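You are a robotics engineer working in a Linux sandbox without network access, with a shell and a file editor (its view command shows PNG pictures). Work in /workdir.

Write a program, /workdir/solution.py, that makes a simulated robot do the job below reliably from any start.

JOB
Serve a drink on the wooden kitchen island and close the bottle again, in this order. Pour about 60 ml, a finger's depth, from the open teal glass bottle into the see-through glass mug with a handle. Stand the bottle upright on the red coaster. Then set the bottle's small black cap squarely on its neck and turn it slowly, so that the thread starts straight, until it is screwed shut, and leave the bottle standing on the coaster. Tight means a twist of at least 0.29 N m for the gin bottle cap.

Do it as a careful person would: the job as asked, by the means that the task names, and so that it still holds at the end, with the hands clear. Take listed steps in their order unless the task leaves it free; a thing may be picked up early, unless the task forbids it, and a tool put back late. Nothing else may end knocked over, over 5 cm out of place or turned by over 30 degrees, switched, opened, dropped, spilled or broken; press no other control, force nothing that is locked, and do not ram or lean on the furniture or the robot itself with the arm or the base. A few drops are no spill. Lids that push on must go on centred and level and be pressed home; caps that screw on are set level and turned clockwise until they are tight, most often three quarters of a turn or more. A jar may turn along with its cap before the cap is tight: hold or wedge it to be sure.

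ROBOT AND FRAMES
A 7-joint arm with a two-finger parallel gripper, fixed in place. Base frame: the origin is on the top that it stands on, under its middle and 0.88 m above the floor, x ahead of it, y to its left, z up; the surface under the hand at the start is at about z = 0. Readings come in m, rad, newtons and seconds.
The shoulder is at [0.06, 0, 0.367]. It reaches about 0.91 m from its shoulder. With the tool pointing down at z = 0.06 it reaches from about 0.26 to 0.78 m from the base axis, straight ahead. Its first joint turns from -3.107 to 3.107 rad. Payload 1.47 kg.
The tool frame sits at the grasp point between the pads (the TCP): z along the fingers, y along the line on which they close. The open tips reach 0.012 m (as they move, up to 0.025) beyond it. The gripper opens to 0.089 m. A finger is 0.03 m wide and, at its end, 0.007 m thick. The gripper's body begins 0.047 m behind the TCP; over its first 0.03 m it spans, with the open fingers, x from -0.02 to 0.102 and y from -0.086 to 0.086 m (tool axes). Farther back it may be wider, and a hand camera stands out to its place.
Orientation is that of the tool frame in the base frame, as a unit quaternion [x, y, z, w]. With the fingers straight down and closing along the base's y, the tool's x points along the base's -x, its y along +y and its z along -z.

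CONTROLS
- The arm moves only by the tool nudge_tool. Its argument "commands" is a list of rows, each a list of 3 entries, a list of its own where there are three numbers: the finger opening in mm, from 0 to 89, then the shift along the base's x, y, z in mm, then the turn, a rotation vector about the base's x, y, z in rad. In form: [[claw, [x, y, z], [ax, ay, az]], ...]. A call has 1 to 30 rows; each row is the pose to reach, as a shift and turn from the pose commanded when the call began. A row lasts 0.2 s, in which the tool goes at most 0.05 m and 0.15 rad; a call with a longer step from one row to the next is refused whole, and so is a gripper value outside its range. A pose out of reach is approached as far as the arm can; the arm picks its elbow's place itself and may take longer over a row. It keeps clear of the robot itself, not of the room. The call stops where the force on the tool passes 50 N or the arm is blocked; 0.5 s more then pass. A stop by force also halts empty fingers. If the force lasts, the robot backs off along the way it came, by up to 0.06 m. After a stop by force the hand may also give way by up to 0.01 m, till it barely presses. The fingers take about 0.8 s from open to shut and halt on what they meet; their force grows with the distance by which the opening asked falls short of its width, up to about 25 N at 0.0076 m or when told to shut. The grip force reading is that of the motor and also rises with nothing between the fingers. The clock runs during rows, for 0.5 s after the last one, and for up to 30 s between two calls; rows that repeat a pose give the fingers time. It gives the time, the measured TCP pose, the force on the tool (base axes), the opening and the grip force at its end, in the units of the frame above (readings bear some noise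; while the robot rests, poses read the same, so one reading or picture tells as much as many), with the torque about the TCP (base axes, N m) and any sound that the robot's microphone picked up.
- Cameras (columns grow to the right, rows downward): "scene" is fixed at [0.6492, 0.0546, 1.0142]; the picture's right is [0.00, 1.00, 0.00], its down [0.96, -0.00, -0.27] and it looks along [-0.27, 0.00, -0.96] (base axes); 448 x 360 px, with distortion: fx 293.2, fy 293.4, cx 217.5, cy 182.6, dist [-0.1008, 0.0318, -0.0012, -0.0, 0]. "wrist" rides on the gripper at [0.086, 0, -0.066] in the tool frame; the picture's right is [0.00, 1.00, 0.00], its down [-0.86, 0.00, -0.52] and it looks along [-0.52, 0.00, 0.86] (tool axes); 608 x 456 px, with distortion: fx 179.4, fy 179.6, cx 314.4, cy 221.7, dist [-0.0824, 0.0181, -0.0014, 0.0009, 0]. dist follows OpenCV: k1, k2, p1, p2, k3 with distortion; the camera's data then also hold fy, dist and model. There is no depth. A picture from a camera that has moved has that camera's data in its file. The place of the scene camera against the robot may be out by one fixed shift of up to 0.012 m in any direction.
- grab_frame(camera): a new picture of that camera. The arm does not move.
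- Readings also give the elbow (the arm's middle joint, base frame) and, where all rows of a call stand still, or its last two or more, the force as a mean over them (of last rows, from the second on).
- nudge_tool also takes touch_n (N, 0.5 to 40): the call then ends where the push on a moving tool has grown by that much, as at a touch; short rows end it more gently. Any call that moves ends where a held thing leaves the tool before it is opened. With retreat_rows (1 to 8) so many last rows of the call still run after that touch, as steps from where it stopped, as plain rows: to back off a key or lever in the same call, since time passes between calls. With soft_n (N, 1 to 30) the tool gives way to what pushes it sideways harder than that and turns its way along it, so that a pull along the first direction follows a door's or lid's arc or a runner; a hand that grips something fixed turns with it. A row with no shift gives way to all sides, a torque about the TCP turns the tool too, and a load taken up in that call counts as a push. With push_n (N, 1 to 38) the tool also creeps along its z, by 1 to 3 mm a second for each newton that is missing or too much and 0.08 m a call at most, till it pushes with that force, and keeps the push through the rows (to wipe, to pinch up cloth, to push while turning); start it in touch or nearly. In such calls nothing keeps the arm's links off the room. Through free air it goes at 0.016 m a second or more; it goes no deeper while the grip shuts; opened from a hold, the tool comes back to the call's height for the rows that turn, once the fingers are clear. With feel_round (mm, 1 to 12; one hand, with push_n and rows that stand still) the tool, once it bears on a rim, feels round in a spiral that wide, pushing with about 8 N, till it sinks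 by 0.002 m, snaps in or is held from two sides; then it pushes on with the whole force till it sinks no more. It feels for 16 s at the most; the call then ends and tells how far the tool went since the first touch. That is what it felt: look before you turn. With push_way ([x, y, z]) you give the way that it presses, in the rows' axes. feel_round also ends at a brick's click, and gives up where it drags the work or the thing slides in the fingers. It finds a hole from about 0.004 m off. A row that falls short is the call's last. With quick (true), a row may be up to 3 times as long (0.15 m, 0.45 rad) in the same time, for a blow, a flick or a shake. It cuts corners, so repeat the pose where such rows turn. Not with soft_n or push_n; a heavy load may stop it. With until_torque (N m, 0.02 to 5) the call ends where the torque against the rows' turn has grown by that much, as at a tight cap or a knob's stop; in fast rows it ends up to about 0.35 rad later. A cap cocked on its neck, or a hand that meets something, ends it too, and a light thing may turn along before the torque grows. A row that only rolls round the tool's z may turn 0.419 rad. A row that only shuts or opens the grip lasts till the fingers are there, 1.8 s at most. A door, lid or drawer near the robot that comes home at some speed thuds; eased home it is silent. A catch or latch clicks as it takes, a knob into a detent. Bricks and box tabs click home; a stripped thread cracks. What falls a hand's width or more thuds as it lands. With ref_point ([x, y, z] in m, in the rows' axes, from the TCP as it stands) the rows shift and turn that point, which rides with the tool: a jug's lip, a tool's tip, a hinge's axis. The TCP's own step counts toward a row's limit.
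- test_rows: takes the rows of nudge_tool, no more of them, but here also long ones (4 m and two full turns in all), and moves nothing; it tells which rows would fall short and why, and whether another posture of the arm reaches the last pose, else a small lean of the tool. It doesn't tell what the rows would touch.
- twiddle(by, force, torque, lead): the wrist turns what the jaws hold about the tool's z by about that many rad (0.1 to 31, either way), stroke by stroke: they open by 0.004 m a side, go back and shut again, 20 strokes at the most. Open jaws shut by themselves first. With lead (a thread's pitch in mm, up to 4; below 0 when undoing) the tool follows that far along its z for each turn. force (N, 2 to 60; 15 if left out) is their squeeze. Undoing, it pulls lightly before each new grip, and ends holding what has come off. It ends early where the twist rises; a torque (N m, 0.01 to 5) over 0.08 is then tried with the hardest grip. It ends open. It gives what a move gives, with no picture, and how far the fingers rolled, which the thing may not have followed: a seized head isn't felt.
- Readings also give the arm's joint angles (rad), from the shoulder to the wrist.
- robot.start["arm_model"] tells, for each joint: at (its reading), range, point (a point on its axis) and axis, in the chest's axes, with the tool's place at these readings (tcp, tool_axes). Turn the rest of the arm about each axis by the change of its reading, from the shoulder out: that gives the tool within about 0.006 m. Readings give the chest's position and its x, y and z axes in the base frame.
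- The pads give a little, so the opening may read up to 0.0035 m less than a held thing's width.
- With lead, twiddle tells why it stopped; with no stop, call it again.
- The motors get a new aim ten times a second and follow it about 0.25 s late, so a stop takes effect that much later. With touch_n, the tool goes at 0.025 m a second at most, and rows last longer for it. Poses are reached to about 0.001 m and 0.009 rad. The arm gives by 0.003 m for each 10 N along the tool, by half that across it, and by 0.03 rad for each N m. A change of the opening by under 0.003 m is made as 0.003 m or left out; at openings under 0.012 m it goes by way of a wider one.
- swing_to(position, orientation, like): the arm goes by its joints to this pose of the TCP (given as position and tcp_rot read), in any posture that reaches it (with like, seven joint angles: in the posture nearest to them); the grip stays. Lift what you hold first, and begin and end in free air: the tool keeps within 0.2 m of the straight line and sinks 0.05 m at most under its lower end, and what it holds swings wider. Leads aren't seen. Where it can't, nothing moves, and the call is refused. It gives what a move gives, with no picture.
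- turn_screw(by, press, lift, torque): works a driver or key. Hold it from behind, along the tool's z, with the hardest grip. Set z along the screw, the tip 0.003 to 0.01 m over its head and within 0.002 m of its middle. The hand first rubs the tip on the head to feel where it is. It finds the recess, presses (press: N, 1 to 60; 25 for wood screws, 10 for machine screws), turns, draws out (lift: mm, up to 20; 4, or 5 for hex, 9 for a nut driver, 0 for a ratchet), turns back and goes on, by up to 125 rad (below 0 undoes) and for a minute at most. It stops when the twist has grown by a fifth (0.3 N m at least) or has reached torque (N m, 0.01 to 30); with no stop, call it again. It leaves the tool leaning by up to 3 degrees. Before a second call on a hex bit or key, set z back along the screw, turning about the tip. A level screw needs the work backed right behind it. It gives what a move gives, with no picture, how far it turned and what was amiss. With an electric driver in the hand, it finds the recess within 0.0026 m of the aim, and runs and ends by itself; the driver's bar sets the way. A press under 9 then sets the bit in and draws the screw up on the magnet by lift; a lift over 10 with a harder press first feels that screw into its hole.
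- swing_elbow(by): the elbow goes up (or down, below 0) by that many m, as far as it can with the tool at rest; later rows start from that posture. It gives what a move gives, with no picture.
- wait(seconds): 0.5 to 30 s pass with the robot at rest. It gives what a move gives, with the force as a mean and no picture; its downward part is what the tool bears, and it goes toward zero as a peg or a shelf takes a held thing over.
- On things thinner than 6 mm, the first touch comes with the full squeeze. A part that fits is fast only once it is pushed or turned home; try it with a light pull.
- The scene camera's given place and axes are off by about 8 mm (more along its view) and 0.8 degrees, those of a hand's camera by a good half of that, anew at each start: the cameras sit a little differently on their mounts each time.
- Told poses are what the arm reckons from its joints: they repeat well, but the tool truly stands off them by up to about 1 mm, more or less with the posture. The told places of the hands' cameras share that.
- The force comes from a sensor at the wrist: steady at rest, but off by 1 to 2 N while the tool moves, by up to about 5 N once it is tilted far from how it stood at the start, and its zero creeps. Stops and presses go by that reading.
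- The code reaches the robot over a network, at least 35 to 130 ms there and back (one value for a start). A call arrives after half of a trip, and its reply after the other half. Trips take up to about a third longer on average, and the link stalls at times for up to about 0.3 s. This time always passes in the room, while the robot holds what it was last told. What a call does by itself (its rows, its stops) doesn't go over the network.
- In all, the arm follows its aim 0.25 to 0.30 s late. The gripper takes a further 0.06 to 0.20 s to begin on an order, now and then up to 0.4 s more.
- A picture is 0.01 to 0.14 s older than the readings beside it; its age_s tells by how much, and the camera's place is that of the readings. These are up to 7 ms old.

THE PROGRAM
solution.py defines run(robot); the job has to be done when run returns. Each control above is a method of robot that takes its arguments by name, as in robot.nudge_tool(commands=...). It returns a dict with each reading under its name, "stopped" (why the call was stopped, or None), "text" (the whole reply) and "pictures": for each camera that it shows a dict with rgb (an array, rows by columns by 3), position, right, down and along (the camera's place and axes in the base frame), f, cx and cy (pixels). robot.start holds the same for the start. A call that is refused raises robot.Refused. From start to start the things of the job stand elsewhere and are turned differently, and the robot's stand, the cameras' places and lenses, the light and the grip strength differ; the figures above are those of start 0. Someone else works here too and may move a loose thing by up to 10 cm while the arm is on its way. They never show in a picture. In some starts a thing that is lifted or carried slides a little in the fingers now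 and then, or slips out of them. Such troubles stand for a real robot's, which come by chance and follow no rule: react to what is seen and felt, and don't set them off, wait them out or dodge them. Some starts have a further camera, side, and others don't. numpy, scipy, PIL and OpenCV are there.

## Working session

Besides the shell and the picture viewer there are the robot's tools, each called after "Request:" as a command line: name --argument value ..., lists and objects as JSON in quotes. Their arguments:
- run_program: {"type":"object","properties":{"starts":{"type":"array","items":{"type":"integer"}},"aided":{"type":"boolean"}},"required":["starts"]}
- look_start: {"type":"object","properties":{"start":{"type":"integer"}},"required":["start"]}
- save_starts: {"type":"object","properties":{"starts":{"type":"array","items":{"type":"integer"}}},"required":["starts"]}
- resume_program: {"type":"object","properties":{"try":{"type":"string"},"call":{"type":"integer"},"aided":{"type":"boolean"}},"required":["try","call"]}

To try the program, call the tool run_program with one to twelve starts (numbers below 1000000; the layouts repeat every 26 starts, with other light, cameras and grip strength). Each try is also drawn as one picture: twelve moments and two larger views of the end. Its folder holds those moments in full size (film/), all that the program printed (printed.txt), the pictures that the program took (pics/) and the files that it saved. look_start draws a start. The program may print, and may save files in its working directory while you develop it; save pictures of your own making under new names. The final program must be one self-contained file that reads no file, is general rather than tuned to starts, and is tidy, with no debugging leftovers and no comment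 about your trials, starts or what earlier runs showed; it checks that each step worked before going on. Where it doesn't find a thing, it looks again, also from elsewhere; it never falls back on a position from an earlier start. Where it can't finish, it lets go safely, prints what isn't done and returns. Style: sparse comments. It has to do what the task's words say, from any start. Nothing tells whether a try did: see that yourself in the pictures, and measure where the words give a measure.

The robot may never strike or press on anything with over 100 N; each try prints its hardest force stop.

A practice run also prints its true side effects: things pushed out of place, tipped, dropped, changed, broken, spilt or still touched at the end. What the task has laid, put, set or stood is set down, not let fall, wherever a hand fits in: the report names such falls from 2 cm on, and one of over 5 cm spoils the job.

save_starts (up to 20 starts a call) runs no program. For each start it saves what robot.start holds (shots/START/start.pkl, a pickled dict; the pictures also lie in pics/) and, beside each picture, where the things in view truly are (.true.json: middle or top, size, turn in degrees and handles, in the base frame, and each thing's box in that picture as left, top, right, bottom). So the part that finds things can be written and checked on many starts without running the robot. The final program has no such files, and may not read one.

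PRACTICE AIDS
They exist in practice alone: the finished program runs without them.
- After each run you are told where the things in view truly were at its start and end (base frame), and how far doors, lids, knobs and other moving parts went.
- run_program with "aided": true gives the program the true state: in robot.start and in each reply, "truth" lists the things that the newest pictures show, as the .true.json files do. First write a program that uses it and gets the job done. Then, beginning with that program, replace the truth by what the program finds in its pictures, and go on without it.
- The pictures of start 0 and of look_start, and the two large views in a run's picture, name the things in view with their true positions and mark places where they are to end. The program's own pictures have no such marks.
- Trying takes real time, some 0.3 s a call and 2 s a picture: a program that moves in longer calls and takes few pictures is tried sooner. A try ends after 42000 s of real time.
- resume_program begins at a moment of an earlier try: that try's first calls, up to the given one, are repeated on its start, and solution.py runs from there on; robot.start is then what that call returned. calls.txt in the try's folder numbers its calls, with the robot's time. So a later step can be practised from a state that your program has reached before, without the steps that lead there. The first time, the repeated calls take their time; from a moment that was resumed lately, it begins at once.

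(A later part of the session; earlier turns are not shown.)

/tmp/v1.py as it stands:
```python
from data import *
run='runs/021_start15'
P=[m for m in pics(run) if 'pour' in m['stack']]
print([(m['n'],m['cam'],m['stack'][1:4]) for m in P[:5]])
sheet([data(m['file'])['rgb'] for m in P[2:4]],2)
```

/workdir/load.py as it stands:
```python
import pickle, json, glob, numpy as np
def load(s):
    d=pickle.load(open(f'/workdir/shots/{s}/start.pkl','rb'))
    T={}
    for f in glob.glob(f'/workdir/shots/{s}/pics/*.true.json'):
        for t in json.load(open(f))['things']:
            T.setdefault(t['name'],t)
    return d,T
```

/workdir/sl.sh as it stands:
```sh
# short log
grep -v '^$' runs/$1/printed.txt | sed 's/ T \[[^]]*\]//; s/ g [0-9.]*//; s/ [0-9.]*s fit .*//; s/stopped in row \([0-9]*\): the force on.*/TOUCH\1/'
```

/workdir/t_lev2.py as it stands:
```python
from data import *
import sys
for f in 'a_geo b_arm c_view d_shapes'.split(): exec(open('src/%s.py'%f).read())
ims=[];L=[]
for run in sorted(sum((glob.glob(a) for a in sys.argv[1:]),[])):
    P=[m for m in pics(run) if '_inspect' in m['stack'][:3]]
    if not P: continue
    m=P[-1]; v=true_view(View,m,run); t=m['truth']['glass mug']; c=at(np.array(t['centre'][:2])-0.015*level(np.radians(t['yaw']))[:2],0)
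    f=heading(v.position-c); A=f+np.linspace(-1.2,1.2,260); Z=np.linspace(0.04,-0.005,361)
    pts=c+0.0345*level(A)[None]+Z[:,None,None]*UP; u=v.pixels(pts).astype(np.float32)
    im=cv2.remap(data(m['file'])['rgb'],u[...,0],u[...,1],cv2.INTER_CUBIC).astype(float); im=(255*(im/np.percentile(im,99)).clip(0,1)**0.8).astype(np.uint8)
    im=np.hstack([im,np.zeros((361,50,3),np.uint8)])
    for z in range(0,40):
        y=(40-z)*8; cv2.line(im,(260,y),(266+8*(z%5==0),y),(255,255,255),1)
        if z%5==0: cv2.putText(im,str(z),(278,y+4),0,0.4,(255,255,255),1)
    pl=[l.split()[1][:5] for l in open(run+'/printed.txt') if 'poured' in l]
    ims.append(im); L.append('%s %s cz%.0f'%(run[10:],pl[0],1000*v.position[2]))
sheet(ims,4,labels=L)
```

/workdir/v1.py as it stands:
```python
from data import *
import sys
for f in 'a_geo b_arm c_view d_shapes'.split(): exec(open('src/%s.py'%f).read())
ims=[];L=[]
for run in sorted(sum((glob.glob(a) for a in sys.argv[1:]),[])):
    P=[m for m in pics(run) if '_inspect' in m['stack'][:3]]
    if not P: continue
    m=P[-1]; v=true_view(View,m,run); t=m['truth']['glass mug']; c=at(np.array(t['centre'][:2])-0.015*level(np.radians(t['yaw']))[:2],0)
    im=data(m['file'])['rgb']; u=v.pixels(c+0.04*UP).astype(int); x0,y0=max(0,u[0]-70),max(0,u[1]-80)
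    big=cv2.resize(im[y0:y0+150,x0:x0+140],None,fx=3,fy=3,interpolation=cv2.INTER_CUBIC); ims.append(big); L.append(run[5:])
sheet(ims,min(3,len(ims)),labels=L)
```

Request:
run_program --starts '[0,23,10,13,16,17,18,21,22,24,25,32]' --aided true

```text
start 0: the program ran to its end; ended at 204 s after 138 calls; force stops 0; side effects: none; picture: runs/023_start0/film.png
truly, at the start (base frame, m): gin bottle middle [0.638, 0.043, 0.122], turned -86.0 degrees; glass mug middle [0.376, 0.108, 0.05], turned 84.0 degrees; coaster middle [0.507, -0.016, 0.003], turned -93.0 degrees; strawberry middle [0.452, -0.141, 0.015], turned -105.0 degrees; strawberry middle [0.425, -0.161, 0.016], turned 22.0 degrees; strawberry middle [0.373, -0.139, 0.015], turned -3.0 degrees; milk jug middle [0.26, -0.162, 0.065], turned 90.0 degrees; cream jug middle [0.59, -0.173, 0.045], turned 90.0 degrees; strawberry middle [0.417, -0.195, 0.017], turned -13.0 degrees; punnet middle [0.42, -0.17, 0.015], turned 0.0 degrees; strawberry middle [0.461, -0.194, 0.016], turned -20.0 degrees; strawberry middle [0.378, -0.189, 0.017], turned 1.0 degrees; blender lid middle [0.35, -0.45, 0.3], turned 180.0 degrees
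truly, at the end (base frame, m): gin bottle middle [0.509, -0.02, 0.127], turned -177.0 degrees; glass mug middle [0.376, 0.108, 0.05], turned 84.0 degrees; coaster middle [0.507, -0.016, 0.003], turned -95.0 degrees; gin bottle cap middle [0.509, -0.02, 0.24], turned 22.0 degrees; strawberry middle [0.452, -0.141, 0.015], turned -105.0 degrees; strawberry middle [0.425, -0.161, 0.016], turned 22.0 degrees; strawberry middle [0.373, -0.139, 0.015], turned -3.0 degrees; cream jug middle [0.59, -0.173, 0.045], turned 90.0 degrees; punnet middle [0.42, -0.17, 0.015], turned 0.0 degrees; strawberry middle [0.461, -0.194, 0.016], turned -20.0 degrees; strawberry middle [0.417, -0.195, 0.017], turned -13.0 degrees; strawberry middle [0.378, -0.189, 0.017], turned 1.0 degrees; milk jug middle [0.26, -0.162, 0.065], turned 90.0 degrees; teaspoon middle [0.69, -0.18, 0.004], turned 85.0 degrees; blender lid middle [0.35, -0.45, 0.3], turned 180.0 degrees
truly, parts that move: mixer whisk turns from 0 (shut) to 360 (open) degrees: -0 at the start, -0 to -0 on the way, -0 at the end; blender speed dial turns from 0 (shut) to 120 (open) degrees: 0 at the start, 0 to 0 on the way, 0 at the end

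start 23: the program ran to its end; ended at 197 s after 131 calls; force stops 0; side effects: none; picture: runs/023_start23/film.png
truly, at the start (base frame, m): gin bottle middle [0.487, 0.417, 0.122], turned 128.0 degrees; glass mug middle [0.22, 0.189, 0.05], turned -124.0 degrees; coaster middle [0.27, 0.356, 0.003], turned -140.0 degrees; blender lid middle [0.53, -0.106, 0.3], turned -135.0 degrees
truly, at the end (base frame, m): gin bottle middle [0.278, 0.349, 0.127], turned 54.0 degrees; glass mug middle [0.22, 0.189, 0.05], turned -124.0 degrees; coaster middle [0.27, 0.357, 0.003], turned -142.0 degrees; gin bottle cap middle [0.278, 0.349, 0.24], turned 68.0 degrees; strawberry middle [0.384, 0.184, 0.015], turned -60.0 degrees; strawberry middle [0.327, 0.13, 0.015], turned 42.0 degrees; strawberry middle [0.379, 0.152, 0.016], turned 67.0 degrees; punnet middle [0.382, 0.141, 0.015], turned 45.0 degrees; milk jug middle [0.263, 0.034, 0.065], turned 135.0 degrees; cream jug middle [0.504, 0.26, 0.045], turned 135.0 degrees; strawberry middle [0.398, 0.122, 0.017], turned 32.0 degrees; strawberry middle [0.428, 0.153, 0.016], turned 25.0 degrees; strawberry middle [0.366, 0.098, 0.017], turned 46.0 degrees; teaspoon middle [0.58, 0.325, 0.004], turned 130.0 degrees
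truly, parts that move: mixer whisk turns from 0 (shut) to 360 (open) degrees: -0 at the start, -0 to -0 on the way, -0 at the end; mixer head turns from 0 (shut) to 52 (open) degrees: -0 at the start, -0 to -0 on the way, -0 at the end

start 10: the program ran to its end; ended at 200 s after 137 calls; force stops 0; side effects: none; picture: runs/023_start10/film.png
truly, at the start (base frame, m): gin bottle middle [0.623, 0.081, 0.122], turned -81.0 degrees; glass mug middle [0.25, 0.036, 0.05], turned 52.0 degrees; coaster middle [0.5, -0.02, 0.003], turned 0.0 degrees; blender lid middle [0.35, -0.45, 0.3], turned 180.0 degrees; blender jug middle [0.325, -0.45, 0.203], turned -180.0 degrees; milk jug middle [0.26, -0.162, 0.065], turned 90.0 degrees; strawberry middle [0.425, -0.161, 0.016], turned 22.0 degrees; strawberry middle [0.417, -0.195, 0.017], turned -13.0 degrees; strawberry middle [0.452, -0.141, 0.015], turned -105.0 degrees; strawberry middle [0.373, -0.139, 0.015], turned -3.0 degrees; strawberry middle [0.378, -0.189, 0.017], turned 1.0 degrees
truly, at the end (base frame, m): gin bottle middle [0.494, -0.009, 0.128], turned 176.0 degrees; glass mug middle [0.25, 0.036, 0.05], turned 52.0 degrees; coaster middle [0.5, -0.02, 0.003], turned -3.0 degrees; gin bottle cap middle [0.494, -0.009, 0.241], turned 3.0 degrees; strawberry middle [0.452, -0.141, 0.015], turned -105.0 degrees; strawberry middle [0.373, -0.139, 0.015], turned -3.0 degrees; strawberry middle [0.425, -0.161, 0.016], turned 22.0 degrees; punnet middle [0.42, -0.17, 0.015], turned 0.0 degrees; strawberry middle [0.417, -0.195, 0.017], turned -13.0 degrees; strawberry middle [0.461, -0.194, 0.016], turned -20.0 degrees; milk jug middle [0.26, -0.162, 0.065], turned 90.0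 degrees; cream jug middle [0.59, -0.173, 0.045], turned 90.0 degrees; strawberry middle [0.378, -0.189, 0.017], turned 1.0 degrees; teaspoon middle [0.69, -0.18, 0.004], turned 85.0 degrees
truly, parts that move: blender speed dial turns from 0 (shut) to 120 (open) degrees: 0 at the start, 0 to 0 on the way, 0 at the end; mixer whisk turns from 0 (shut) to 360 (open) degrees: -0 at the start, -0 to -0 on the way, -0 at the end

start 13: the program ran to its end; ended at 179 s after 130 calls; force stops 0; side effects: none; picture: runs/023_start13/film.png
truly, at the start (base frame, m): gin bottle middle [0.649, -0.017, 0.122], turned -136.0 degrees; glass mug middle [0.305, 0.098, 0.05], turned 158.0 degrees; coaster middle [0.51, -0.014, 0.003], turned -178.0 degrees; milk jug middle [0.26, -0.162, 0.065], turned 90.0 degrees; strawberry middle [0.373, -0.139, 0.015], turned -3.0 degrees
truly, at the end (base frame, m): gin bottle middle [0.513, -0.014, 0.127], turned 124.0 degrees; glass mug middle [0.305, 0.098, 0.05], turned 158.0 degrees; coaster middle [0.51, -0.014, 0.003], turned 179.0 degrees; gin bottle cap middle [0.513, -0.014, 0.24], turned -3.0 degrees; strawberry middle [0.452, -0.141, 0.015], turned -105.0 degrees; strawberry middle [0.425, -0.161, 0.016], turned 22.0 degrees; strawberry middle [0.373, -0.139, 0.015], turned -3.0 degrees; cream jug middle [0.59, -0.173, 0.045], turned 90.0 degrees; punnet middle [0.42, -0.17, 0.015], turned 0.0 degrees; strawberry middle [0.461, -0.194, 0.016], turned -20.0 degrees; strawberry middle [0.417, -0.195, 0.017], turned -13.0 degrees; strawberry middle [0.378, -0.189, 0.017], turned 1.0 degrees; milk jug middle [0.26, -0.162, 0.065], turned 90.0 degrees; teaspoon middle [0.69, -0.18, 0.004],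 turned 85.0 degrees
truly, parts that move: mixer whisk turns from 0 (shut) to 360 (open) degrees: -0 at the start, -0 to -0 on the way, -0 at the end; blender speed dial turns from 0 (shut) to 120 (open) degrees: 0 at the start, 0 to 0 on the way, 0 at the end

start 16: the program ran to its end; ended at 211 s after 157 calls; force stops 0; side effects: none; picture: runs/023_start16/film.png
truly, at the start (base frame, m): gin bottle middle [0.69, 0.111, 0.122], turned -90.0 degrees; glass mug middle [0.241, 0.063, 0.05], turned -150.0 degrees; coaster middle [0.638, -0.025, 0.003], turned -66.0 degrees
truly, at the end (base frame, m): gin bottle middle [0.64, -0.018, 0.127], turned 162.0 degrees; glass mug middle [0.241, 0.063, 0.05], turned -150.0 degrees; coaster middle [0.638, -0.025, 0.003], turned -68.0 degrees; gin bottle cap middle [0.64, -0.018, 0.24], turned 73.0 degrees; cream jug middle [0.59, -0.173, 0.045], turned 90.0 degrees; strawberry middle [0.452, -0.141, 0.015], turned -105.0 degrees; teaspoon middle [0.69, -0.18, 0.004], turned 85.0 degrees; strawberry middle [0.425, -0.161, 0.016], turned 22.0 degrees; strawberry middle [0.461, -0.194, 0.016], turned -20.0 degrees; punnet middle [0.42, -0.17, 0.015], turned 0.0 degrees; strawberry middle [0.417, -0.195, 0.017], turned -13.0 degrees; strawberry middle [0.373, -0.139, 0.015], turned -3.0 degrees; fork middle [0.745, -0.2, 0.002], turned 92.0 degrees; strawberry middle [0.378, -0.189, 0.017], turned 1.0 degrees; batter jug middle [0.85, -0.203, 0.055], turned 90.0 degrees; mixer head middle [0.69, -0.441, 0.247], turned to -0.0 degrees (shut 0.0, open 52.0)
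truly, parts that move: mixer whisk turns from 0 (shut) to 360 (open) degrees: -0 at the start, -0 to -0 on the way, -0 at the end; mixer head turns from 0 (shut) to 52 (open) degrees: -0 at the start, -0 to -0 on the way, -0 at the end

start 17: the program ran to its end; ended at 181 s after 131 calls; force stops 0; side effects: none; picture: runs/023_start17/film.png
truly, at the start (base frame, m): gin bottle middle [0.636, 0.017, 0.122], turned -73.0 degrees; glass mug middle [0.251, 0.049, 0.05], turned 142.0 degrees; coaster middle [0.408, -0.034, 0.003], turned 116.0 degrees
truly, at the end (base frame, m): gin bottle middle [0.407, -0.034, 0.127], turned 177.0 degrees; glass mug middle [0.251, 0.049, 0.05], turned 142.0 degrees; coaster middle [0.408, -0.034, 0.003], turned 114.0 degrees; gin bottle cap middle [0.407, -0.034, 0.24], turned 17.0 degrees; strawberry middle [0.323, -0.139, 0.015], turned -3.0 degrees; strawberry middle [0.402, -0.141, 0.015], turned -105.0 degrees; milk jug middle [0.21, -0.162, 0.065], turned 90.0 degrees; strawberry middle [0.375, -0.161, 0.016], turned 22.0 degrees; punnet middle [0.37, -0.17, 0.015], turned 0.0 degrees; strawberry middle [0.328, -0.189, 0.017], turned 1.0 degrees; strawberry middle [0.367, -0.195, 0.017], turned -13.0 degrees; strawberry middle [0.411, -0.194, 0.016], turned -20.0 degrees; cream jug middle [0.54, -0.173, 0.045], turned 90.0 degrees; blender lid middle [0.3, -0.45, 0.3], turned 180.0 degrees; blender speed dial middle [0.3, -0.362, 0.048], turned to 0.0 degrees (shut 0.0, open 120.0); blender jug middle [0.275, -0.45, 0.203], turned -180.0 degrees
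truly, parts that move: mixer whisk turns from 0 (shut) to 360 (open) degrees: -0 at the start, -0 to -0 on the way, -0 at the end; blender speed dial turns from 0 (shut) to 120 (open) degrees: 0 at the start, 0 to 0 on the way, 0 at the end

start 18: the program ran to its end; ended at 177 s after 128 calls; force stops 0; side effects: none; picture: runs/023_start18/film.png
truly, at the start (base frame, m): gin bottle middle [0.681, -0.041, 0.122], turned 63.0 degrees; glass mug middle [0.236, 0.116, 0.05], turned -172.0 degrees; coaster middle [0.523, -0.024, 0.003], turned 10.0 degrees
truly, at the end (base frame, m): gin bottle middle [0.521, -0.015, 0.127], turned -16.0 degrees; glass mug middle [0.236, 0.116, 0.05], turned -172.0 degrees; coaster middle [0.523, -0.024, 0.003], turned 8.0 degrees; gin bottle cap middle [0.521, -0.015, 0.24], turned 47.0 degrees; strawberry middle [0.452, -0.141, 0.015], turned -105.0 degrees; strawberry middle [0.425, -0.161, 0.016], turned 22.0 degrees; strawberry middle [0.373, -0.139, 0.015], turned -3.0 degrees; cream jug middle [0.59, -0.173, 0.045], turned 90.0 degrees; punnet middle [0.42, -0.17, 0.015], turned 0.0 degrees; strawberry middle [0.461, -0.194, 0.016], turned -20.0 degrees; strawberry middle [0.417, -0.195, 0.017], turned -13.0 degrees; strawberry middle [0.378, -0.189, 0.017], turned 1.0 degrees; milk jug middle [0.26, -0.162, 0.065], turned 90.0 degrees; teaspoon middle [0.69, -0.18, 0.004], turned 85.0 degrees; blender lid middle [0.35, -0.45, 0.3], turned 180.0 degrees
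truly, parts that move: mixer whisk turns from 0 (shut) to 360 (open) degrees: -0 at the start, -0 to -0 on the way, -0 at the end; mixer head turns from 0 (shut) to 52 (open) degrees: -0 at the start, -0 to -0 on the way, -0 at the end; blender speed dial turns from 0 (shut) to 120 (open) degrees: 0 at the start, 0 to 0 on the way, 0 at the end

start 21: the program ran to its end; ended at 187 s after 133 calls; force stops 0; side effects: none; picture: runs/023_start21/film.png
truly, at the start (base frame, m): gin bottle middle [0.765, 0.114, 0.122], turned 91.0 degrees; glass mug middle [0.236, -0.018, 0.05], turned -110.0 degrees; coaster middle [0.54, -0.038, 0.003], turned -68.0 degrees
truly, at the end (base frame, m): gin bottle middle [0.545, -0.037, 0.127], turned -35.0 degrees; glass mug middle [0.236, -0.018, 0.05], turned -110.0 degrees; coaster middle [0.54, -0.038, 0.003], turned -70.0 degrees; gin bottle cap middle [0.545, -0.037, 0.24], turned 21.0 degrees; strawberry middle [0.452, -0.141, 0.015], turned -105.0 degrees; cream jug middle [0.59, -0.173, 0.045], turned 90.0 degrees; strawberry middle [0.425, -0.161, 0.016], turned 22.0 degrees; strawberry middle [0.373, -0.139, 0.015], turned -3.0 degrees; strawberry middle [0.461, -0.194, 0.016], turned -20.0 degrees; punnet middle [0.42, -0.17, 0.015], turned 0.0 degrees; strawberry middle [0.417, -0.195, 0.017], turned -13.0 degrees; strawberry middle [0.378, -0.189, 0.017], turned 1.0 degrees; milk jug middle [0.26, -0.162, 0.065], turned 90.0 degrees; teaspoon middle [0.69, -0.18, 0.004], turned 85.0 degrees; fork middle [0.745, -0.2, 0.002], turned 92.0 degrees; blender lid middle [0.35, -0.45, 0.3], turned 180.0 degrees
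truly, parts that move: mixer whisk turns from 0 (shut) to 360 (open) degrees: -0 at the start, -0 to -0 on the way, -0 at the end; mixer head turns from 0 (shut) to 52 (open) degrees: -0 at the start, -0 to -0 on the way, -0 at the end; blender speed dial turns from 0 (shut) to 120 (open) degrees: 0 at the start, 0 to 0 on the way, 0 at the end

start 22: the program ran to its end; ended at 228 s after 160 calls; force stops 0; side effects: none; picture: runs/023_start22/film.png
truly, at the start (base frame, m): gin bottle middle [0.657, -0.036, 0.122], turned 24.0 degrees; glass mug middle [0.303, -0.019, 0.05], turned 103.0 degrees; coaster middle [0.489, 0.067, 0.003], turned -168.0 degrees
truly, at the end (base frame, m): gin bottle middle [0.49, 0.072, 0.127], turned -47.0 degrees; glass mug middle [0.303, -0.019, 0.05], turned 103.0 degrees; coaster middle [0.49, 0.067, 0.003], turned -170.0 degrees; gin bottle cap middle [0.49, 0.072, 0.24], turned 24.0 degrees; strawberry middle [0.452, -0.141, 0.015], turned -105.0 degrees; strawberry middle [0.373, -0.139, 0.015], turned -3.0 degrees; strawberry middle [0.425, -0.161, 0.016], turned 22.0 degrees; punnet middle [0.42, -0.17, 0.015], turned 0.0 degrees; milk jug middle [0.26, -0.162, 0.065], turned 90.0 degrees; strawberry middle [0.417, -0.195, 0.017], turned -13.0 degrees; strawberry middle [0.461, -0.194, 0.016], turned -20.0 degrees; strawberry middle [0.378, -0.189, 0.017], turned 1.0 degrees; cream jug middle [0.59, -0.173, 0.045], turned 90.0 degrees
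truly, parts that move: mixer whisk turns from 0 (shut) to 360 (open) degrees: -0 at the start, -0 to -0 on the way, -0 at the end; mixer head turns from 0 (shut) to 52 (open) degrees: -0 at the start, -0 to -0 on the way, -0 at the end

start 24: the program ran to its end; ended at 707 s after 473 calls; force stops 0; side effects: none; picture: runs/023_start24/film.png
truly, at the start (base frame, m): gin bottle middle [0.66, 0.094, 0.122], turned -39.0 degrees; glass mug middle [0.366, 0.013, 0.05], turned 106.0 degrees; coaster middle [0.492, 0.02, 0.003], turned 84.0 degrees; blender lid middle [0.35, -0.45, 0.3], turned 180.0 degrees; blender jug middle [0.325, -0.45, 0.203], turned -180.0 degrees; milk jug middle [0.26, -0.162, 0.065], turned 90.0 degrees; blender rotor middle [0.35, -0.45, 0.127], turned to -0.0 degrees (shut 0.0, open 360.0); strawberry middle [0.417, -0.195, 0.017], turned -13.0 degrees; mixer head middle [0.69, -0.441, 0.247], turned to -0.0 degrees (shut 0.0, open 52.0); strawberry middle [0.425, -0.161, 0.016], turned 22.0 degrees
truly, at the end (base frame, m): gin bottle middle [0.491, 0.024, 0.127], turned -73.0 degrees; glass mug middle [0.366, 0.013, 0.05], turned 106.0 degrees; coaster middle [0.493, 0.02, 0.003], turned 84.0 degrees; gin bottle cap middle [0.772, 0.028, 0.012], turned 0.0 degrees; batter jug middle [0.85, -0.203, 0.055], turned 90.0 degrees; teaspoon middle [0.69, -0.18, 0.004], turned 85.0 degrees; cream jug middle [0.59, -0.173, 0.045], turned 90.0 degrees; fork middle [0.745, -0.2, 0.002], turned 92.0 degrees
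truly, parts that move: blender rotor turns from 0 (shut) to 360 (open) degrees: -0 at the start, -0 to -0 on the way, -0 at the end; mixer head turns from 0 (shut) to 52 (open) degrees: -0 at the start, -0 to -0 on the way, -0 at the end; blender speed dial turns from 0 (shut) to 120 (open) degrees: 0 at the start, 0 to 0 on the way, 0 at the end; mixer whisk turns from 0 (shut) to 360 (open) degrees: -0 at the start, -0 to -0 on the way, -0 at the end

start 25: the program ran to its end; ended at 231 s after 155 calls; force stops 0; side effects: none; picture: runs/023_start25/film.png
truly, at the start (base frame, m): gin bottle middle [0.627, 0.076, 0.122], turned 141.0 degrees; glass mug middle [0.343, 0.081, 0.05], turned -61.0 degrees; coaster middle [0.505, 0.01, 0.003], turned 0.0 degrees
truly, at the end (base frame, m): gin bottle middle [0.506, 0.014, 0.127], turned 46.0 degrees; glass mug middle [0.343, 0.081, 0.05], turned -61.0 degrees; coaster middle [0.505, 0.01, 0.003], turned -2.0 degrees; gin bottle cap middle [0.506, 0.014, 0.24], turned 26.0 degrees; strawberry middle [0.452, -0.141, 0.015], turned -105.0 degrees; strawberry middle [0.373, -0.139, 0.015], turned -3.0 degrees; strawberry middle [0.425, -0.161, 0.016], turned 22.0 degrees; cream jug middle [0.59, -0.173, 0.045], turned 90.0 degrees; punnet middle [0.42, -0.17, 0.015], turned 0.0 degrees; strawberry middle [0.461, -0.194, 0.016], turned -20.0 degrees; strawberry middle [0.417, -0.195, 0.017], turned -13.0 degrees; milk jug middle [0.26, -0.162, 0.065], turned 90.0 degrees; strawberry middle [0.378, -0.189, 0.017], turned 1.0 degrees; teaspoon middle [0.69, -0.18, 0.004], turned 85.0 degrees
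truly, parts that move: blender speed dial turns from 0 (shut) to 120 (open) degrees: 0 at the start, 0 to 0 on the way, 0 at the end; mixer whisk turns from 0 (shut) to 360 (open) degrees: -0 at the start, -0 to -0 on the way, -0 at the end

start 32: the program ran to its end; ended at 207 s after 142 calls; force stops 0; side effects: none; picture: runs/023_start32/film.png
truly, at the start (base frame, m): gin bottle middle [0.64, 0.114, 0.122], turned -98.0 degrees; glass mug middle [0.203, 0.097, 0.05], turned -160.0 degrees; coaster middle [0.466, 0.059, 0.003], turned 114.0 degrees; strawberry middle [0.402, -0.141, 0.015], turned -105.0 degrees; cream jug middle [0.54, -0.173, 0.045], turned 90.0 degrees; strawberry middle [0.375, -0.161, 0.016], turned 22.0 degrees; strawberry middle [0.323, -0.139, 0.015], turned -3.0 degrees; strawberry middle [0.411, -0.194, 0.016], turned -20.0 degrees; strawberry middle [0.367, -0.195, 0.017], turned -13.0 degrees; punnet middle [0.37, -0.17, 0.015], turned 0.0 degrees; milk jug middle [0.21, -0.162, 0.065], turned 90.0 degrees; strawberry middle [0.328, -0.189, 0.017], turned 1.0 degrees; blender lid middle [0.3, -0.45, 0.3], turned 180.0 degrees
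truly, at the end (base frame, m): gin bottle middle [0.469, 0.065, 0.127], turned 136.0 degrees; glass mug middle [0.203, 0.097, 0.05], turned -159.0 degrees; coaster middle [0.467, 0.059, 0.003], turned 111.0 degrees; gin bottle cap middle [0.469, 0.065, 0.24], turned -2.0 degrees; strawberry middle [0.402, -0.141, 0.015], turned -105.0 degrees; strawberry middle [0.323, -0.139, 0.015], turned -3.0 degrees; strawberry middle [0.375, -0.161, 0.016], turned 22.0 degrees; cream jug middle [0.54, -0.173, 0.045], turned 90.0 degrees; punnet middle [0.37, -0.17, 0.015], turned 0.0 degrees; strawberry middle [0.411, -0.194, 0.016], turned -20.0 degrees; strawberry middle [0.367, -0.195, 0.017], turned -13.0 degrees; strawberry middle [0.328, -0.189, 0.017], turned 1.0 degrees; milk jug middle [0.21, -0.162, 0.065], turned 90.0 degrees; teaspoon middle [0.64, -0.18, 0.004], turned 85.0 degrees
truly, parts that move: mixer whisk turns from 0 (shut) to 360 (open) degrees: -0 at the start, -0 to -0 on the way, -0 at the end
```

```bash
cd /workdir; cat > ph.sh <<'EOF'
for r in "$@"; do echo "## $r"; sh sl.sh $r | grep -E '^==|Trouble|Not done|inspect failed|Traceback|Error|> ran 0.[0-9]*[1-9]' | cut -c1-110 | sed 's/== //; s/  > ran //' | tr '\n' ';' | cut -c1-900; echo; done
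EOF
sh ph.sh $(ls runs | grep ^023); python3 t_lev2.py 'runs/023*'
```

```text
## 023_start0
survey;take_bottle;pour;meter;0.372 at 96.58;0.319 at 98.80;stand_bottle;take_cap;set_cap;screw_cap;tighten;

## 023_start10
survey;take_bottle;pour;meter;0.324 at 97.28;0.266 at 99.01;stand_bottle;take_cap;set_cap;screw_cap;tighten;

## 023_start13
survey;take_bottle;pour;meter;0.066 at 89.17;0.120 at 95.75;0.391 at 97.99;stand_bottle;take_cap;set_cap;screw_cap;tighten;

## 023_start16
survey;take_bottle;pour;meter;0.064 at 96.43;0.323 at 99.16;0.120 at 101.10;0.187 at 101.78;stand_bottle;take_cap;set_cap;screw_cap;tighten;

## 023_start17
survey;take_bottle;pour;meter;0.062 at 94.34;0.472 at 96.84;0.100 at 97.94;stand_bottle;take_cap;set_cap;screw_cap;tighten;

## 023_start18
survey;take_bottle;pour;meter;0.137 at 91.33;0.085 at 93.97;0.242 at 96.09;0.196 at 97.40;stand_bottle;take_cap;set_cap;screw_cap;tighten;

## 023_start21
survey;take_bottle;pour;meter;0.471 at 96.42;0.179 at 97.40;stand_bottle;take_cap;set_cap;screw_cap;tighten;

## 023_start22
survey;take_bottle;pour;meter;0.083 at 94.15;0.512 at 96.57;stand_bottle;take_cap;set_cap;screw_cap;tighten;

## 023_start23
survey;take_bottle;pour;meter;0.076 at 94.66;0.499 at 96.86;stand_bottle;take_cap;set_cap;screw_cap;tighten;

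## 023_start24
survey;take_bottle;pour;meter;0.084 at 94.42;0.086 at 96.96;0.440 at 99.25;stand_bottle;take_cap;set_cap;Trouble: the cap did not go over the neck;let_go;survey;take_cap;set_cap;Trouble: the cap did not go over the neck;let_go;survey;take_cap;set_cap;Trouble: the cap did not go over the neck;let_go;survey;take_cap;set_cap;Trouble: the cap did not go over the neck;let_go;Not done: set the cap on; screw the cap shut;

## 023_start25
survey;take_bottle;pour;meter;0.063 at 91.13;0.302 at 95.79;0.256 at 97.51;stand_bottle;take_cap;set_cap;screw_cap;tighten;

## 023_start32
survey;take_bottle;pour;meter;0.181 at 96.83;0.345 at 99.24;0.041 at 99.64;stand_bottle;take_cap;set_cap;screw_cap;tighten;
```

View /workdir/view/m.png

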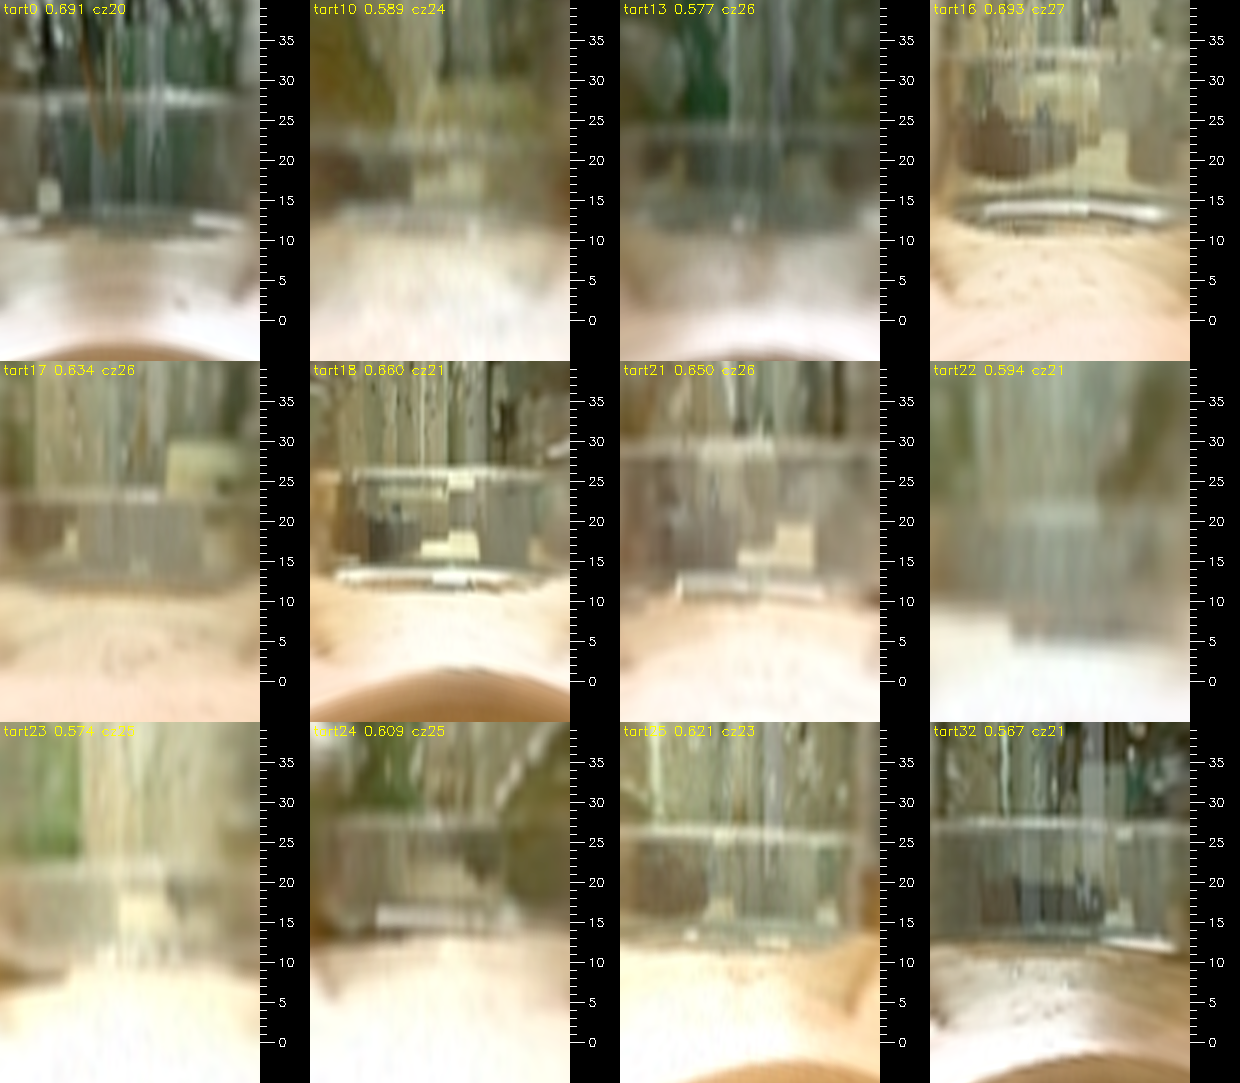

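```bash
cd /workdir && cat > t_flow.py <<'EOF'
import pickle,glob,numpy as np,sys
from scipy.spatial.transform import Rotation
np.set_printoptions(precision=2,suppress=True,linewidth=200)
def periods(run):
    C=pickle.load(open(run+'/calls.pkl','rb')); out=[]
    for i,c in enumerate(C):
        R=Rotation.from_quat(c['tcp_rot']).as_matrix(); tilt=np.degrees(np.arctan2(R[2,1],R[2,0]))
        if c['name']=='wait' and abs(R[2,2])<0.1 and tilt>70:
            if C[i-1]['name']!='wait': out.append(dict(t0=C[i-1]['time_s'],tp=C[i-2]['time_s'],tilt=tilt,t=[],w=[],T=[]))
            out[-1]['t'].append(c['time_s']); out[-1]['w'].append(-c['mean force'][2]); out[-1]['T'].append(np.dot(c['wrist_torque'],R[:,2]))
    return out
if __name__=='__main__':
  for run in sorted(sum((glob.glob(a) for a in sys.argv[1:]),[])):
    print(run)
    for p in periods(run):
        if p['tilt']>93: print('  %.2f'%p['tilt'],'dt %.2f'%np.diff(p['t']).mean(),(100*-np.diff(p['w'])).round().astype(int))
EOF
python3 t_flow.py 'runs/023*'; python3 -c "
import pickle;C=pickle.load(open('runs/023_start16/calls.pkl','rb'));print([c for c in C if c['name']=='wait'][:2])"
```

```text
runs/023_start0
  94.60 dt 1.10 [0 2]
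  96.58 dt 1.11 [6 5 5 4 4 0 1]
  98.80 dt 1.20 [11]
runs/023_start10
  94.36 dt 1.10 [ 1 -1]
  97.28 dt 1.13 [6 7 3 4 0 1]
  99.12 dt 1.15 [8 5]
runs/023_start13
  93.37 dt 1.10 [-3  4]
  95.75 dt 1.03 [ 5  3 -2]
  97.99 dt 1.00 [12]
runs/023_start16
  94.90 dt 1.05 [ 1 -1]
  96.43 dt 1.05 [3 0]
  99.16 dt 1.04 [ 7  7  5  1  3  0 -2]
  101.10 dt 1.07 [ 4  4 -2]
  101.78 dt 1.00 [6]
runs/023_start17
  94.34 dt 1.05 [2 1]
  96.84 dt 1.05 [6 6 6 4 4 2 3 3]
  97.94 dt 1.05 [2 3]
runs/023_start18
  94.08 dt 1.05 [2 2]
  96.09 dt 1.06 [7 4 1 2 4]
  97.40 dt 1.00 [6]
runs/023_start21
  94.41 dt 1.05 [-1  1]
  96.42 dt 1.05 [8 4 6 6 1 4 4 2]
  97.40 dt 1.05 [3 6]
runs/023_start22
  94.15 dt 1.05 [3 1]
  96.57 dt 1.04 [9 8 9 4 2]
runs/023_start23
  94.66 dt 1.15 [0 4]
  96.86 dt 1.13 [7 9 6 5 2 1 5]
runs/023_start24
  94.42 dt 1.07 [ 3  3 -2]
  96.96 dt 1.10 [4 0]
  99.25 dt 1.07 [8 8 5 7]
runs/023_start25
  93.45 dt 1.20 [0 0]
  95.79 dt 1.12 [13  3  1  4  1  1]
  97.51 dt 1.10 [8]
runs/023_start32
  94.47 dt 1.15 [2 0]
  96.83 dt 1.12 [4 4 2 1]
  99.24 dt 1.13 [9 6 2 3 2 4]
  99.64 dt 1.10 [0 2]
[{'n': 35, 'name': 'wait', 'time_s': 38.3, 'position': [0.2344, 0.2124, 0.125], 'tcp_rot': [0.54, -0.456, -0.455, 0.542], 'mean force': [-0.13, -0.28, -6.92], 'wrist_torque': [-0.01, 0.01, -0.04]}, {'n': 36, 'name': 'wait', 'time_s': 39.4, 'position': [0.2344, 0.2124, 0.125], 'tcp_rot': [0.54, -0.456, -0.455, 0.542], 'mean force': [-0.17, -0.25, -6.91], 'wrist_torque': [0.0, 0.0, -0.05]}]
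```

```bash
cd /workdir && python3 v1.py runs/023_start16 runs/023_start21 runs/023_start17 runs/023_start10 runs/023_start0 runs/023_start25; python3 - <<'EOF'
from load import load
for s in range(0,40):
    d,T=load(s)
    print(s,T.get('glass mug',{}).get('size'),T.get('gin bottle',{}).get('size'),end=' | ')
EOF
```

```text
0 [0.106, 0.076, 0.1] [0.084, 0.084, 0.243] | 1 [0.106, 0.076, 0.1] [0.084, 0.084, 0.243] | 2 [0.106, 0.076, 0.1] [0.084, 0.084, 0.243] | 3 [0.106, 0.076, 0.1] [0.084, 0.084, 0.243] | 4 [0.106, 0.076, 0.1] [0.084, 0.084, 0.243] | 5 [0.106, 0.076, 0.1] [0.084, 0.084, 0.243] | 6 [0.106, 0.076, 0.1] [0.084, 0.084, 0.243] | 7 [0.106, 0.076, 0.1] [0.084, 0.084, 0.243] | 8 [0.106, 0.076, 0.1] [0.084, 0.084, 0.243] | 9 [0.106, 0.076, 0.1] [0.084, 0.084, 0.243] | 10 [0.106, 0.076, 0.1] [0.084, 0.084, 0.243] | 11 [0.106, 0.076, 0.1] [0.084, 0.084, 0.243] | 12 [0.106, 0.076, 0.1] [0.084, 0.084, 0.243] | 13 [0.106, 0.076, 0.1] [0.084, 0.084, 0.243] | 14 [0.106, 0.076, 0.1] [0.084, 0.084, 0.243] | 15 [0.106, 0.076, 0.1] [0.084, 0.084, 0.243] | 16 [0.106, 0.076, 0.1] [0.084, 0.084, 0.243] | 17 [0.106, 0.076, 0.1] [0.084, 0.084, 0.243] | 18 [0.106, 0.076, 0.1] [0.084, 0.084, 0.243] | 19 [0.106, 0.076, 0.1] [0.084, 0.084, 0.243] | 20 [0.106, 0.076, 0.1] [0.084, 0.084, 0.243] | 21 [0.106, 0.076, 0.1] [0.084, 0.084, 0.243] | 22 [0.106, 0.076, 0.1] [0.084, 0.084, 0.243] | 23 [0.106, 0.076, 0.1] [0.084, 0.084, 0.243] | 24 [0.106, 0.076, 0.1] [0.084, 0.084, 0.243] | 25 [0.106, 0.076, 0.1] [0.084, 0.084, 0.243] | 26 [0.106, 0.076, 0.1] [0.084, 0.084, 0.243] | 27 [0.106, 0.076, 0.1] [0.084, 0.084, 0.243] | 28 [0.106, 0.076, 0.1] [0.084, 0.084, 0.243] | 29 [0.106, 0.076, 0.1] [0.084, 0.084, 0.243] | 30 [0.106, 0.076, 0.1] [0.084, 0.084, 0.243] | 31 [0.106, 0.076, 0.1]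 [0.084, 0.084, 0.243] | 32 [0.106, 0.076, 0.1] [0.084, 0.084, 0.243] | 33 [0.106, 0.076, 0.1] [0.084, 0.084, 0.243] | 34 [0.106, 0.076, 0.1] [0.084, 0.084, 0.243] | 35 [0.106, 0.076, 0.1] [0.084, 0.084, 0.243] | 36 [0.106, 0.076, 0.1] [0.084, 0.084, 0.243] | 37 [0.106, 0.076, 0.1] [0.084, 0.084, 0.243] | 38 [0.106, 0.076, 0.1] [0.084, 0.084, 0.243] | 39 [0.106, 0.076, 0.1] [0.084, 0.084, 0.243] | 
```

View /workdir/view/m.png

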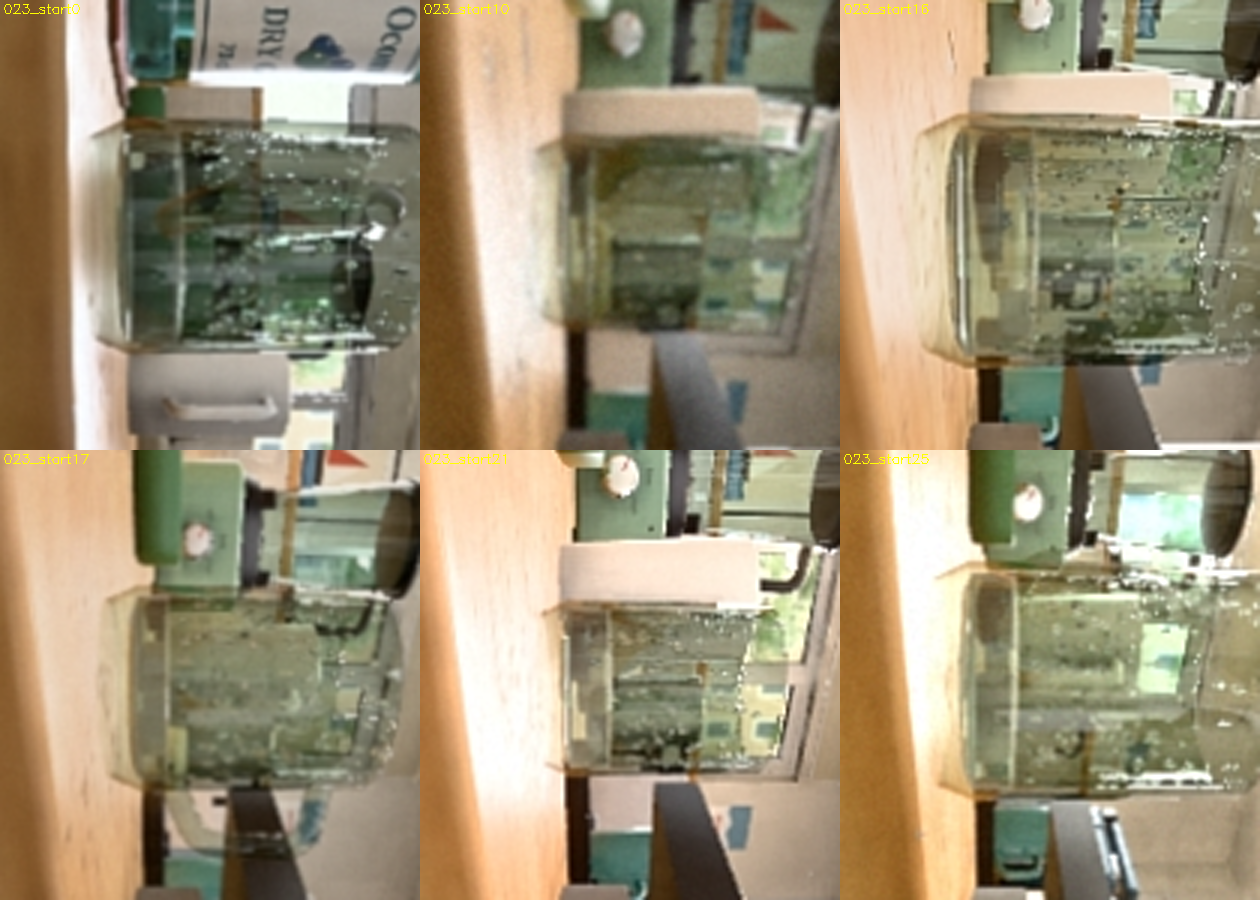

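```bash
cd /workdir && cat > t_creep.py <<'EOF'
from t_flow import *
for run in sorted(glob.glob('runs/023*')):
    P=periods(run); print(run[5:],' '.join('%.1f:%.2f%s'%(p['tilt'],p['w'][0],(100*-np.diff(p['w'])).round().astype(int) if p['tilt']<93 else '..%.2f'%p['w'][-1]) for p in P))
EOF
python3 t_creep.py; sh sl.sh 023_start21 | sed -n '/== pour/,/== stand_bottle/p' | grep -v wait | cut -c1-190;  sh sl.sh 023_start17 | sed -n '/== pour/,/== stand_bottle/p' | grep -v wait | cut -c1-190
```

```text
023_start0 90.1:6.85[ 0 -3] 92.1:7.01[-1  1] 94.6:6.86..6.84 96.6:6.90..6.65 98.8:6.52..6.41
023_start10 89.8:8.07[ 0 -2] 92.1:8.15[-1 -2] 94.4:7.93..7.93 97.3:8.18..7.97 99.1:7.78..7.65
023_start13 89.2:7.21[ 4 -1] 91.2:7.06[-1 -1] 93.4:7.07..7.06 95.8:7.04..6.98 98.0:6.87..6.75
023_start16 89.8:6.92[ 1 -2] 92.0:6.97[ 1 -3] 94.9:6.84..6.84 96.4:7.02..6.99 99.2:6.58..6.37 101.1:6.50..6.44 101.8:6.08..6.02
023_start17 89.9:5.55[0 2] 92.3:5.57[ 1 -1] 94.3:5.70..5.67 96.8:5.72..5.38 97.9:5.27..5.22
023_start18 89.3:6.24[ 3 -1] 91.3:6.46[0 6 1 0] 94.1:6.35..6.31 96.1:6.05..5.87 97.4:5.96..5.90
023_start21 89.7:8.53[-1  2] 91.6:8.51[ 1 -2] 94.4:8.49..8.49 96.4:8.45..8.10 97.4:7.92..7.83
023_start22 89.7:6.53[-2  1] 91.7:6.76[ 0 -1] 94.1:6.72..6.68 96.6:6.48..6.16
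023_start23 89.8:6.67[-3  5] 92.2:6.53[-1  1] 94.7:6.44..6.40 96.9:6.45..6.10
023_start24 90.3:6.76[1 2] 92.2:6.79[0 3] 94.4:6.78..6.74 97.0:6.68..6.64 99.3:6.41..6.13
023_start25 89.1:7.04[-2 -1] 91.1:7.19[1 2] 93.4:7.16..7.16 95.8:7.12..6.89 97.5:6.80..6.72
023_start32 89.8:6.20[-3  0] 92.2:6.54[-1  1] 94.5:6.48..6.46 96.8:6.28..6.17 99.2:6.05..5.79 99.6:5.78..5.76
== pour
 #21 nudge 27.0 [0.7664, 0.1154, 0.2698] F [2.1, 1.7, -7.4] w 0.0809 q [0.6, 0.9, -0.18, 1.46, -1.68, 1.26, 2.39]  B[0.766, 0.115, 0.273] y91.0 t0 in[3, 1, 0] 
  > ring [99.4 -0.   0. ]
 #23 nudge 32.9 [0.2789, 0.1346, 0.2411] F [-2.9, 2.7, -8.5] w 0.0809 q [0.54, 0.74, 0.01, 1.76, 0.01, 2.21, 2.26]  B[0.28, 0.132, 0.243] y1.0 t52 in[3, 0, 0] 
  > ring [99.4  0.   0.4]
  > pour mug [ 0.244 -0.002] 0.68 [0.53 0.83] err [2.9 1.9]
 #27 nudge 35.4 [0.2394, 0.1226, 0.2395] F [-3.1, 1.9, -8.6] w 0.0809 q [0.4, 0.61, -0.13, 2.02, 0.3, 2.08, 2.31]  B[0.239, 0.12, 0.242] y-28.0 t52 in[4, 0, 1] 
 #28 nudge 37.2 [0.2384, 0.1223, 0.1648] F [-3.2, 2.1, -8.7] w 0.0809 q [0.4, 0.81, -0.12, 1.96, 0.3, 1.95, 2.27]  B[0.238, 0.119, 0.167] y-28.0 t52 in[4, 0, 1] 
  > pour mug [ 0.2448 -0.002 ] 0.53 [0.23 0.84] err [3.7 1.9]
  > ring [99.4  0.   0.1]
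== meter
 #32 nudge 40.4 [0.2391, 0.1414, 0.1254] F [-2.8, 1.6, -8.7] w 0.0809 q [0.28, 0.92, 0.05, 1.89, 0.28, 1.87, 1.74]  B[0.239, 0.138, 0.126] y0.0 t87 in[3, 0, 0] 
  > ring [99.4  0.  -0. ]
 #34 nudge 41.7 [0.239, 0.1414, 0.1247] F [-2.9, 2.0, -8.4] w 0.0809 q [0.27, 0.93, 0.06, 1.88, 0.28, 1.87, 1.71]  B[0.239, 0.138, 0.125] y2.0 t90 in[3, 0, 0] 
  > ran 0.000 at 89.66
 #38 nudge 45.9 [0.2387, 0.1412, 0.1298] F [-2.9, 1.7, -8.3] w 0.0809 q [0.26, 0.92, 0.06, 1.9, 0.27, 1.88, 1.68]  B[0.239, 0.138, 0.13] y4.0 t92 in[3, 0, 0] 
  > ran 0.000 at 91.61
 #42 nudge 50.1 [0.2385, 0.1403, 0.1349] F [-2.6, 1.8, -8.5] w 0.0809 q [0.25, 0.9, 0.08, 1.91, 0.26, 1.88, 1.64]  B[0.238, 0.136, 0.135] y7.0 t95 in[4, 0, 1] 
  > ran 0.000 at 94.41
 #46 nudge 54.3 [0.2387, 0.1384, 0.1396] F [-2.6, 1.8, -8.6] w 0.0809 q [0.24, 0.88, 0.08, 1.92, 0.26, 1.88, 1.61]  B[0.238, 0.135, 0.139] y8.0 t97 in[3, 0, 1] 
  > ran 0.471 at 96.42
 #56 nudge 64.8 [0.2398, 0.1385, 0.142] F [-3.0, 1.7, -7.9] w 0.0809 q [0.24, 0.88, 0.09, 1.92, 0.26, 1.89, 1.59]  B[0.24, 0.135, 0.142] y9.0 t98 in[3, 0, 0] 
  > ran 0.179 at 97.40
  poured 0.6501328604362957 weight 7.1
 #60 nudge 70.3 [0.2391, 0.1222, 0.1654] F [-2.8, 1.8, -7.9] w 0.0809 q [0.4, 0.82, -0.11, 1.96, 0.3, 1.96, 2.26]  B[0.239, 0.119, 0.168] y-28.0 t52 in[4, 0, 0] 
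== stand_bottle
== pour
 #21 nudge 25.0 [0.6361, 0.018, 0.2697] F [-0.7, -0.6, -7.4] w 0.0829 q [0.63, 0.7, -0.18, 1.81, -1.43, 1.53, 2.49]  B[0.637, 0.016, 0.273] y-72.0 t1 in[3, 0, 2] 
  > ring [99.6 -0.   2.9]
 #23 nudge 29.6 [0.2967, 0.1769, 0.2407] F [-0.3, -2.1, -5.7] w 0.0829 q [0.62, 0.85, -0.03, 1.56, 0.06, 2.3, 2.26]  B[0.296, 0.173, 0.243] y-151.0 t51 in[4, 0, 3] 
  > ring [99.3  0.   1.8]
  > pour mug [0.263  0.0403] 0.73 [0.61 0.86] err [0.2 0.5]
 #27 nudge 32.0 [0.2444, 0.1632, 0.2395] F [-0.1, -2.4, -5.6] w 0.0829 q [0.54, 0.68, -0.13, 1.9, 0.32, 2.13, 2.33]  B[0.243, 0.16, 0.242] y-174.0 t52 in[4, 0, 2] 
 #28 nudge 33.8 [0.244, 0.1636, 0.1646] F [-0.3, -2.2, -5.8] w 0.0829 q [0.52, 0.87, -0.1, 1.84, 0.32, 2.01, 2.3]  B[0.242, 0.161, 0.167] y-174.0 t52 in[3, 0, 2] 
  > pour mug [0.263  0.0411] 0.57 [0.29 0.85] err [0.2 1.3]
  > ring [99.6  0.   3.4]
== meter
 #32 nudge 37.6 [0.2423, 0.184, 0.1254] F [-0.1, -2.4, -5.6] w 0.0829 q [0.4, 0.98, 0.07, 1.77, 0.3, 1.93, 1.78]  B[0.241, 0.18, 0.126] y-171.0 t88 in[4, 0, 2] 
  > ring [99.3  0.   1.4]
 #34 nudge 38.8 [0.2408, 0.1825, 0.1253] F [0.3, -2.0, -5.5] w 0.0829 q [0.39, 0.99, 0.08, 1.76, 0.29, 1.94, 1.74]  B[0.239, 0.179, 0.125] y-170.0 t90 in[3, 0, 2] 
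  > ran 0.000 at 89.92
 #38 nudge 42.9 [0.2403, 0.1813, 0.131] F [-0.1, -2.3, -5.6] w 0.0829 q [0.38, 0.96, 0.09, 1.78, 0.28, 1.93, 1.71]  B[0.239, 0.178, 0.131] y-170.0 t92 in[3, 0, 2] 
  > ran 0.000 at 92.28
 #42 nudge 47.1 [0.2416, 0.1813, 0.1345] F [0.0, -2.3, -5.7] w 0.0829 q [0.37, 0.96, 0.1, 1.78, 0.28, 1.94, 1.68]  B[0.24, 0.178, 0.134] y-170.0 t95 in[3, 0, 2] 
  > ran 0.062 at 94.34
 #46 nudge 51.2 [0.2407, 0.1799, 0.1409] F [-0.1, -2.6, -5.7] w 0.0829 q [0.36, 0.94, 0.11, 1.8, 0.28, 1.94, 1.64]  B[0.239, 0.176, 0.141] y-170.0 t97 in[4, 1, 2] 
  > ran 0.472 at 96.84
 #56 nudge 61.7 [0.2408, 0.18, 0.1418] F [-0.1, -2.1, -5.3] w 0.0829 q [0.36, 0.93, 0.11, 1.8, 0.27, 1.94, 1.63]  B[0.239, 0.176, 0.141] y-170.0 t98 in[4, 0, 2] 
  > ran 0.100 at 97.94
  poured 0.6348334007134158 weight 6.4
 #60 nudge 67.2 [0.2433, 0.1655, 0.164] F [0.1, -2.3, -5.2] w 0.0829 q [0.54, 0.87, -0.11, 1.83, 0.33, 2.02, 2.29]  B[0.242, 0.162, 0.166] y-174.0 t52 in[4, 0, 2] 
== stand_bottle
```

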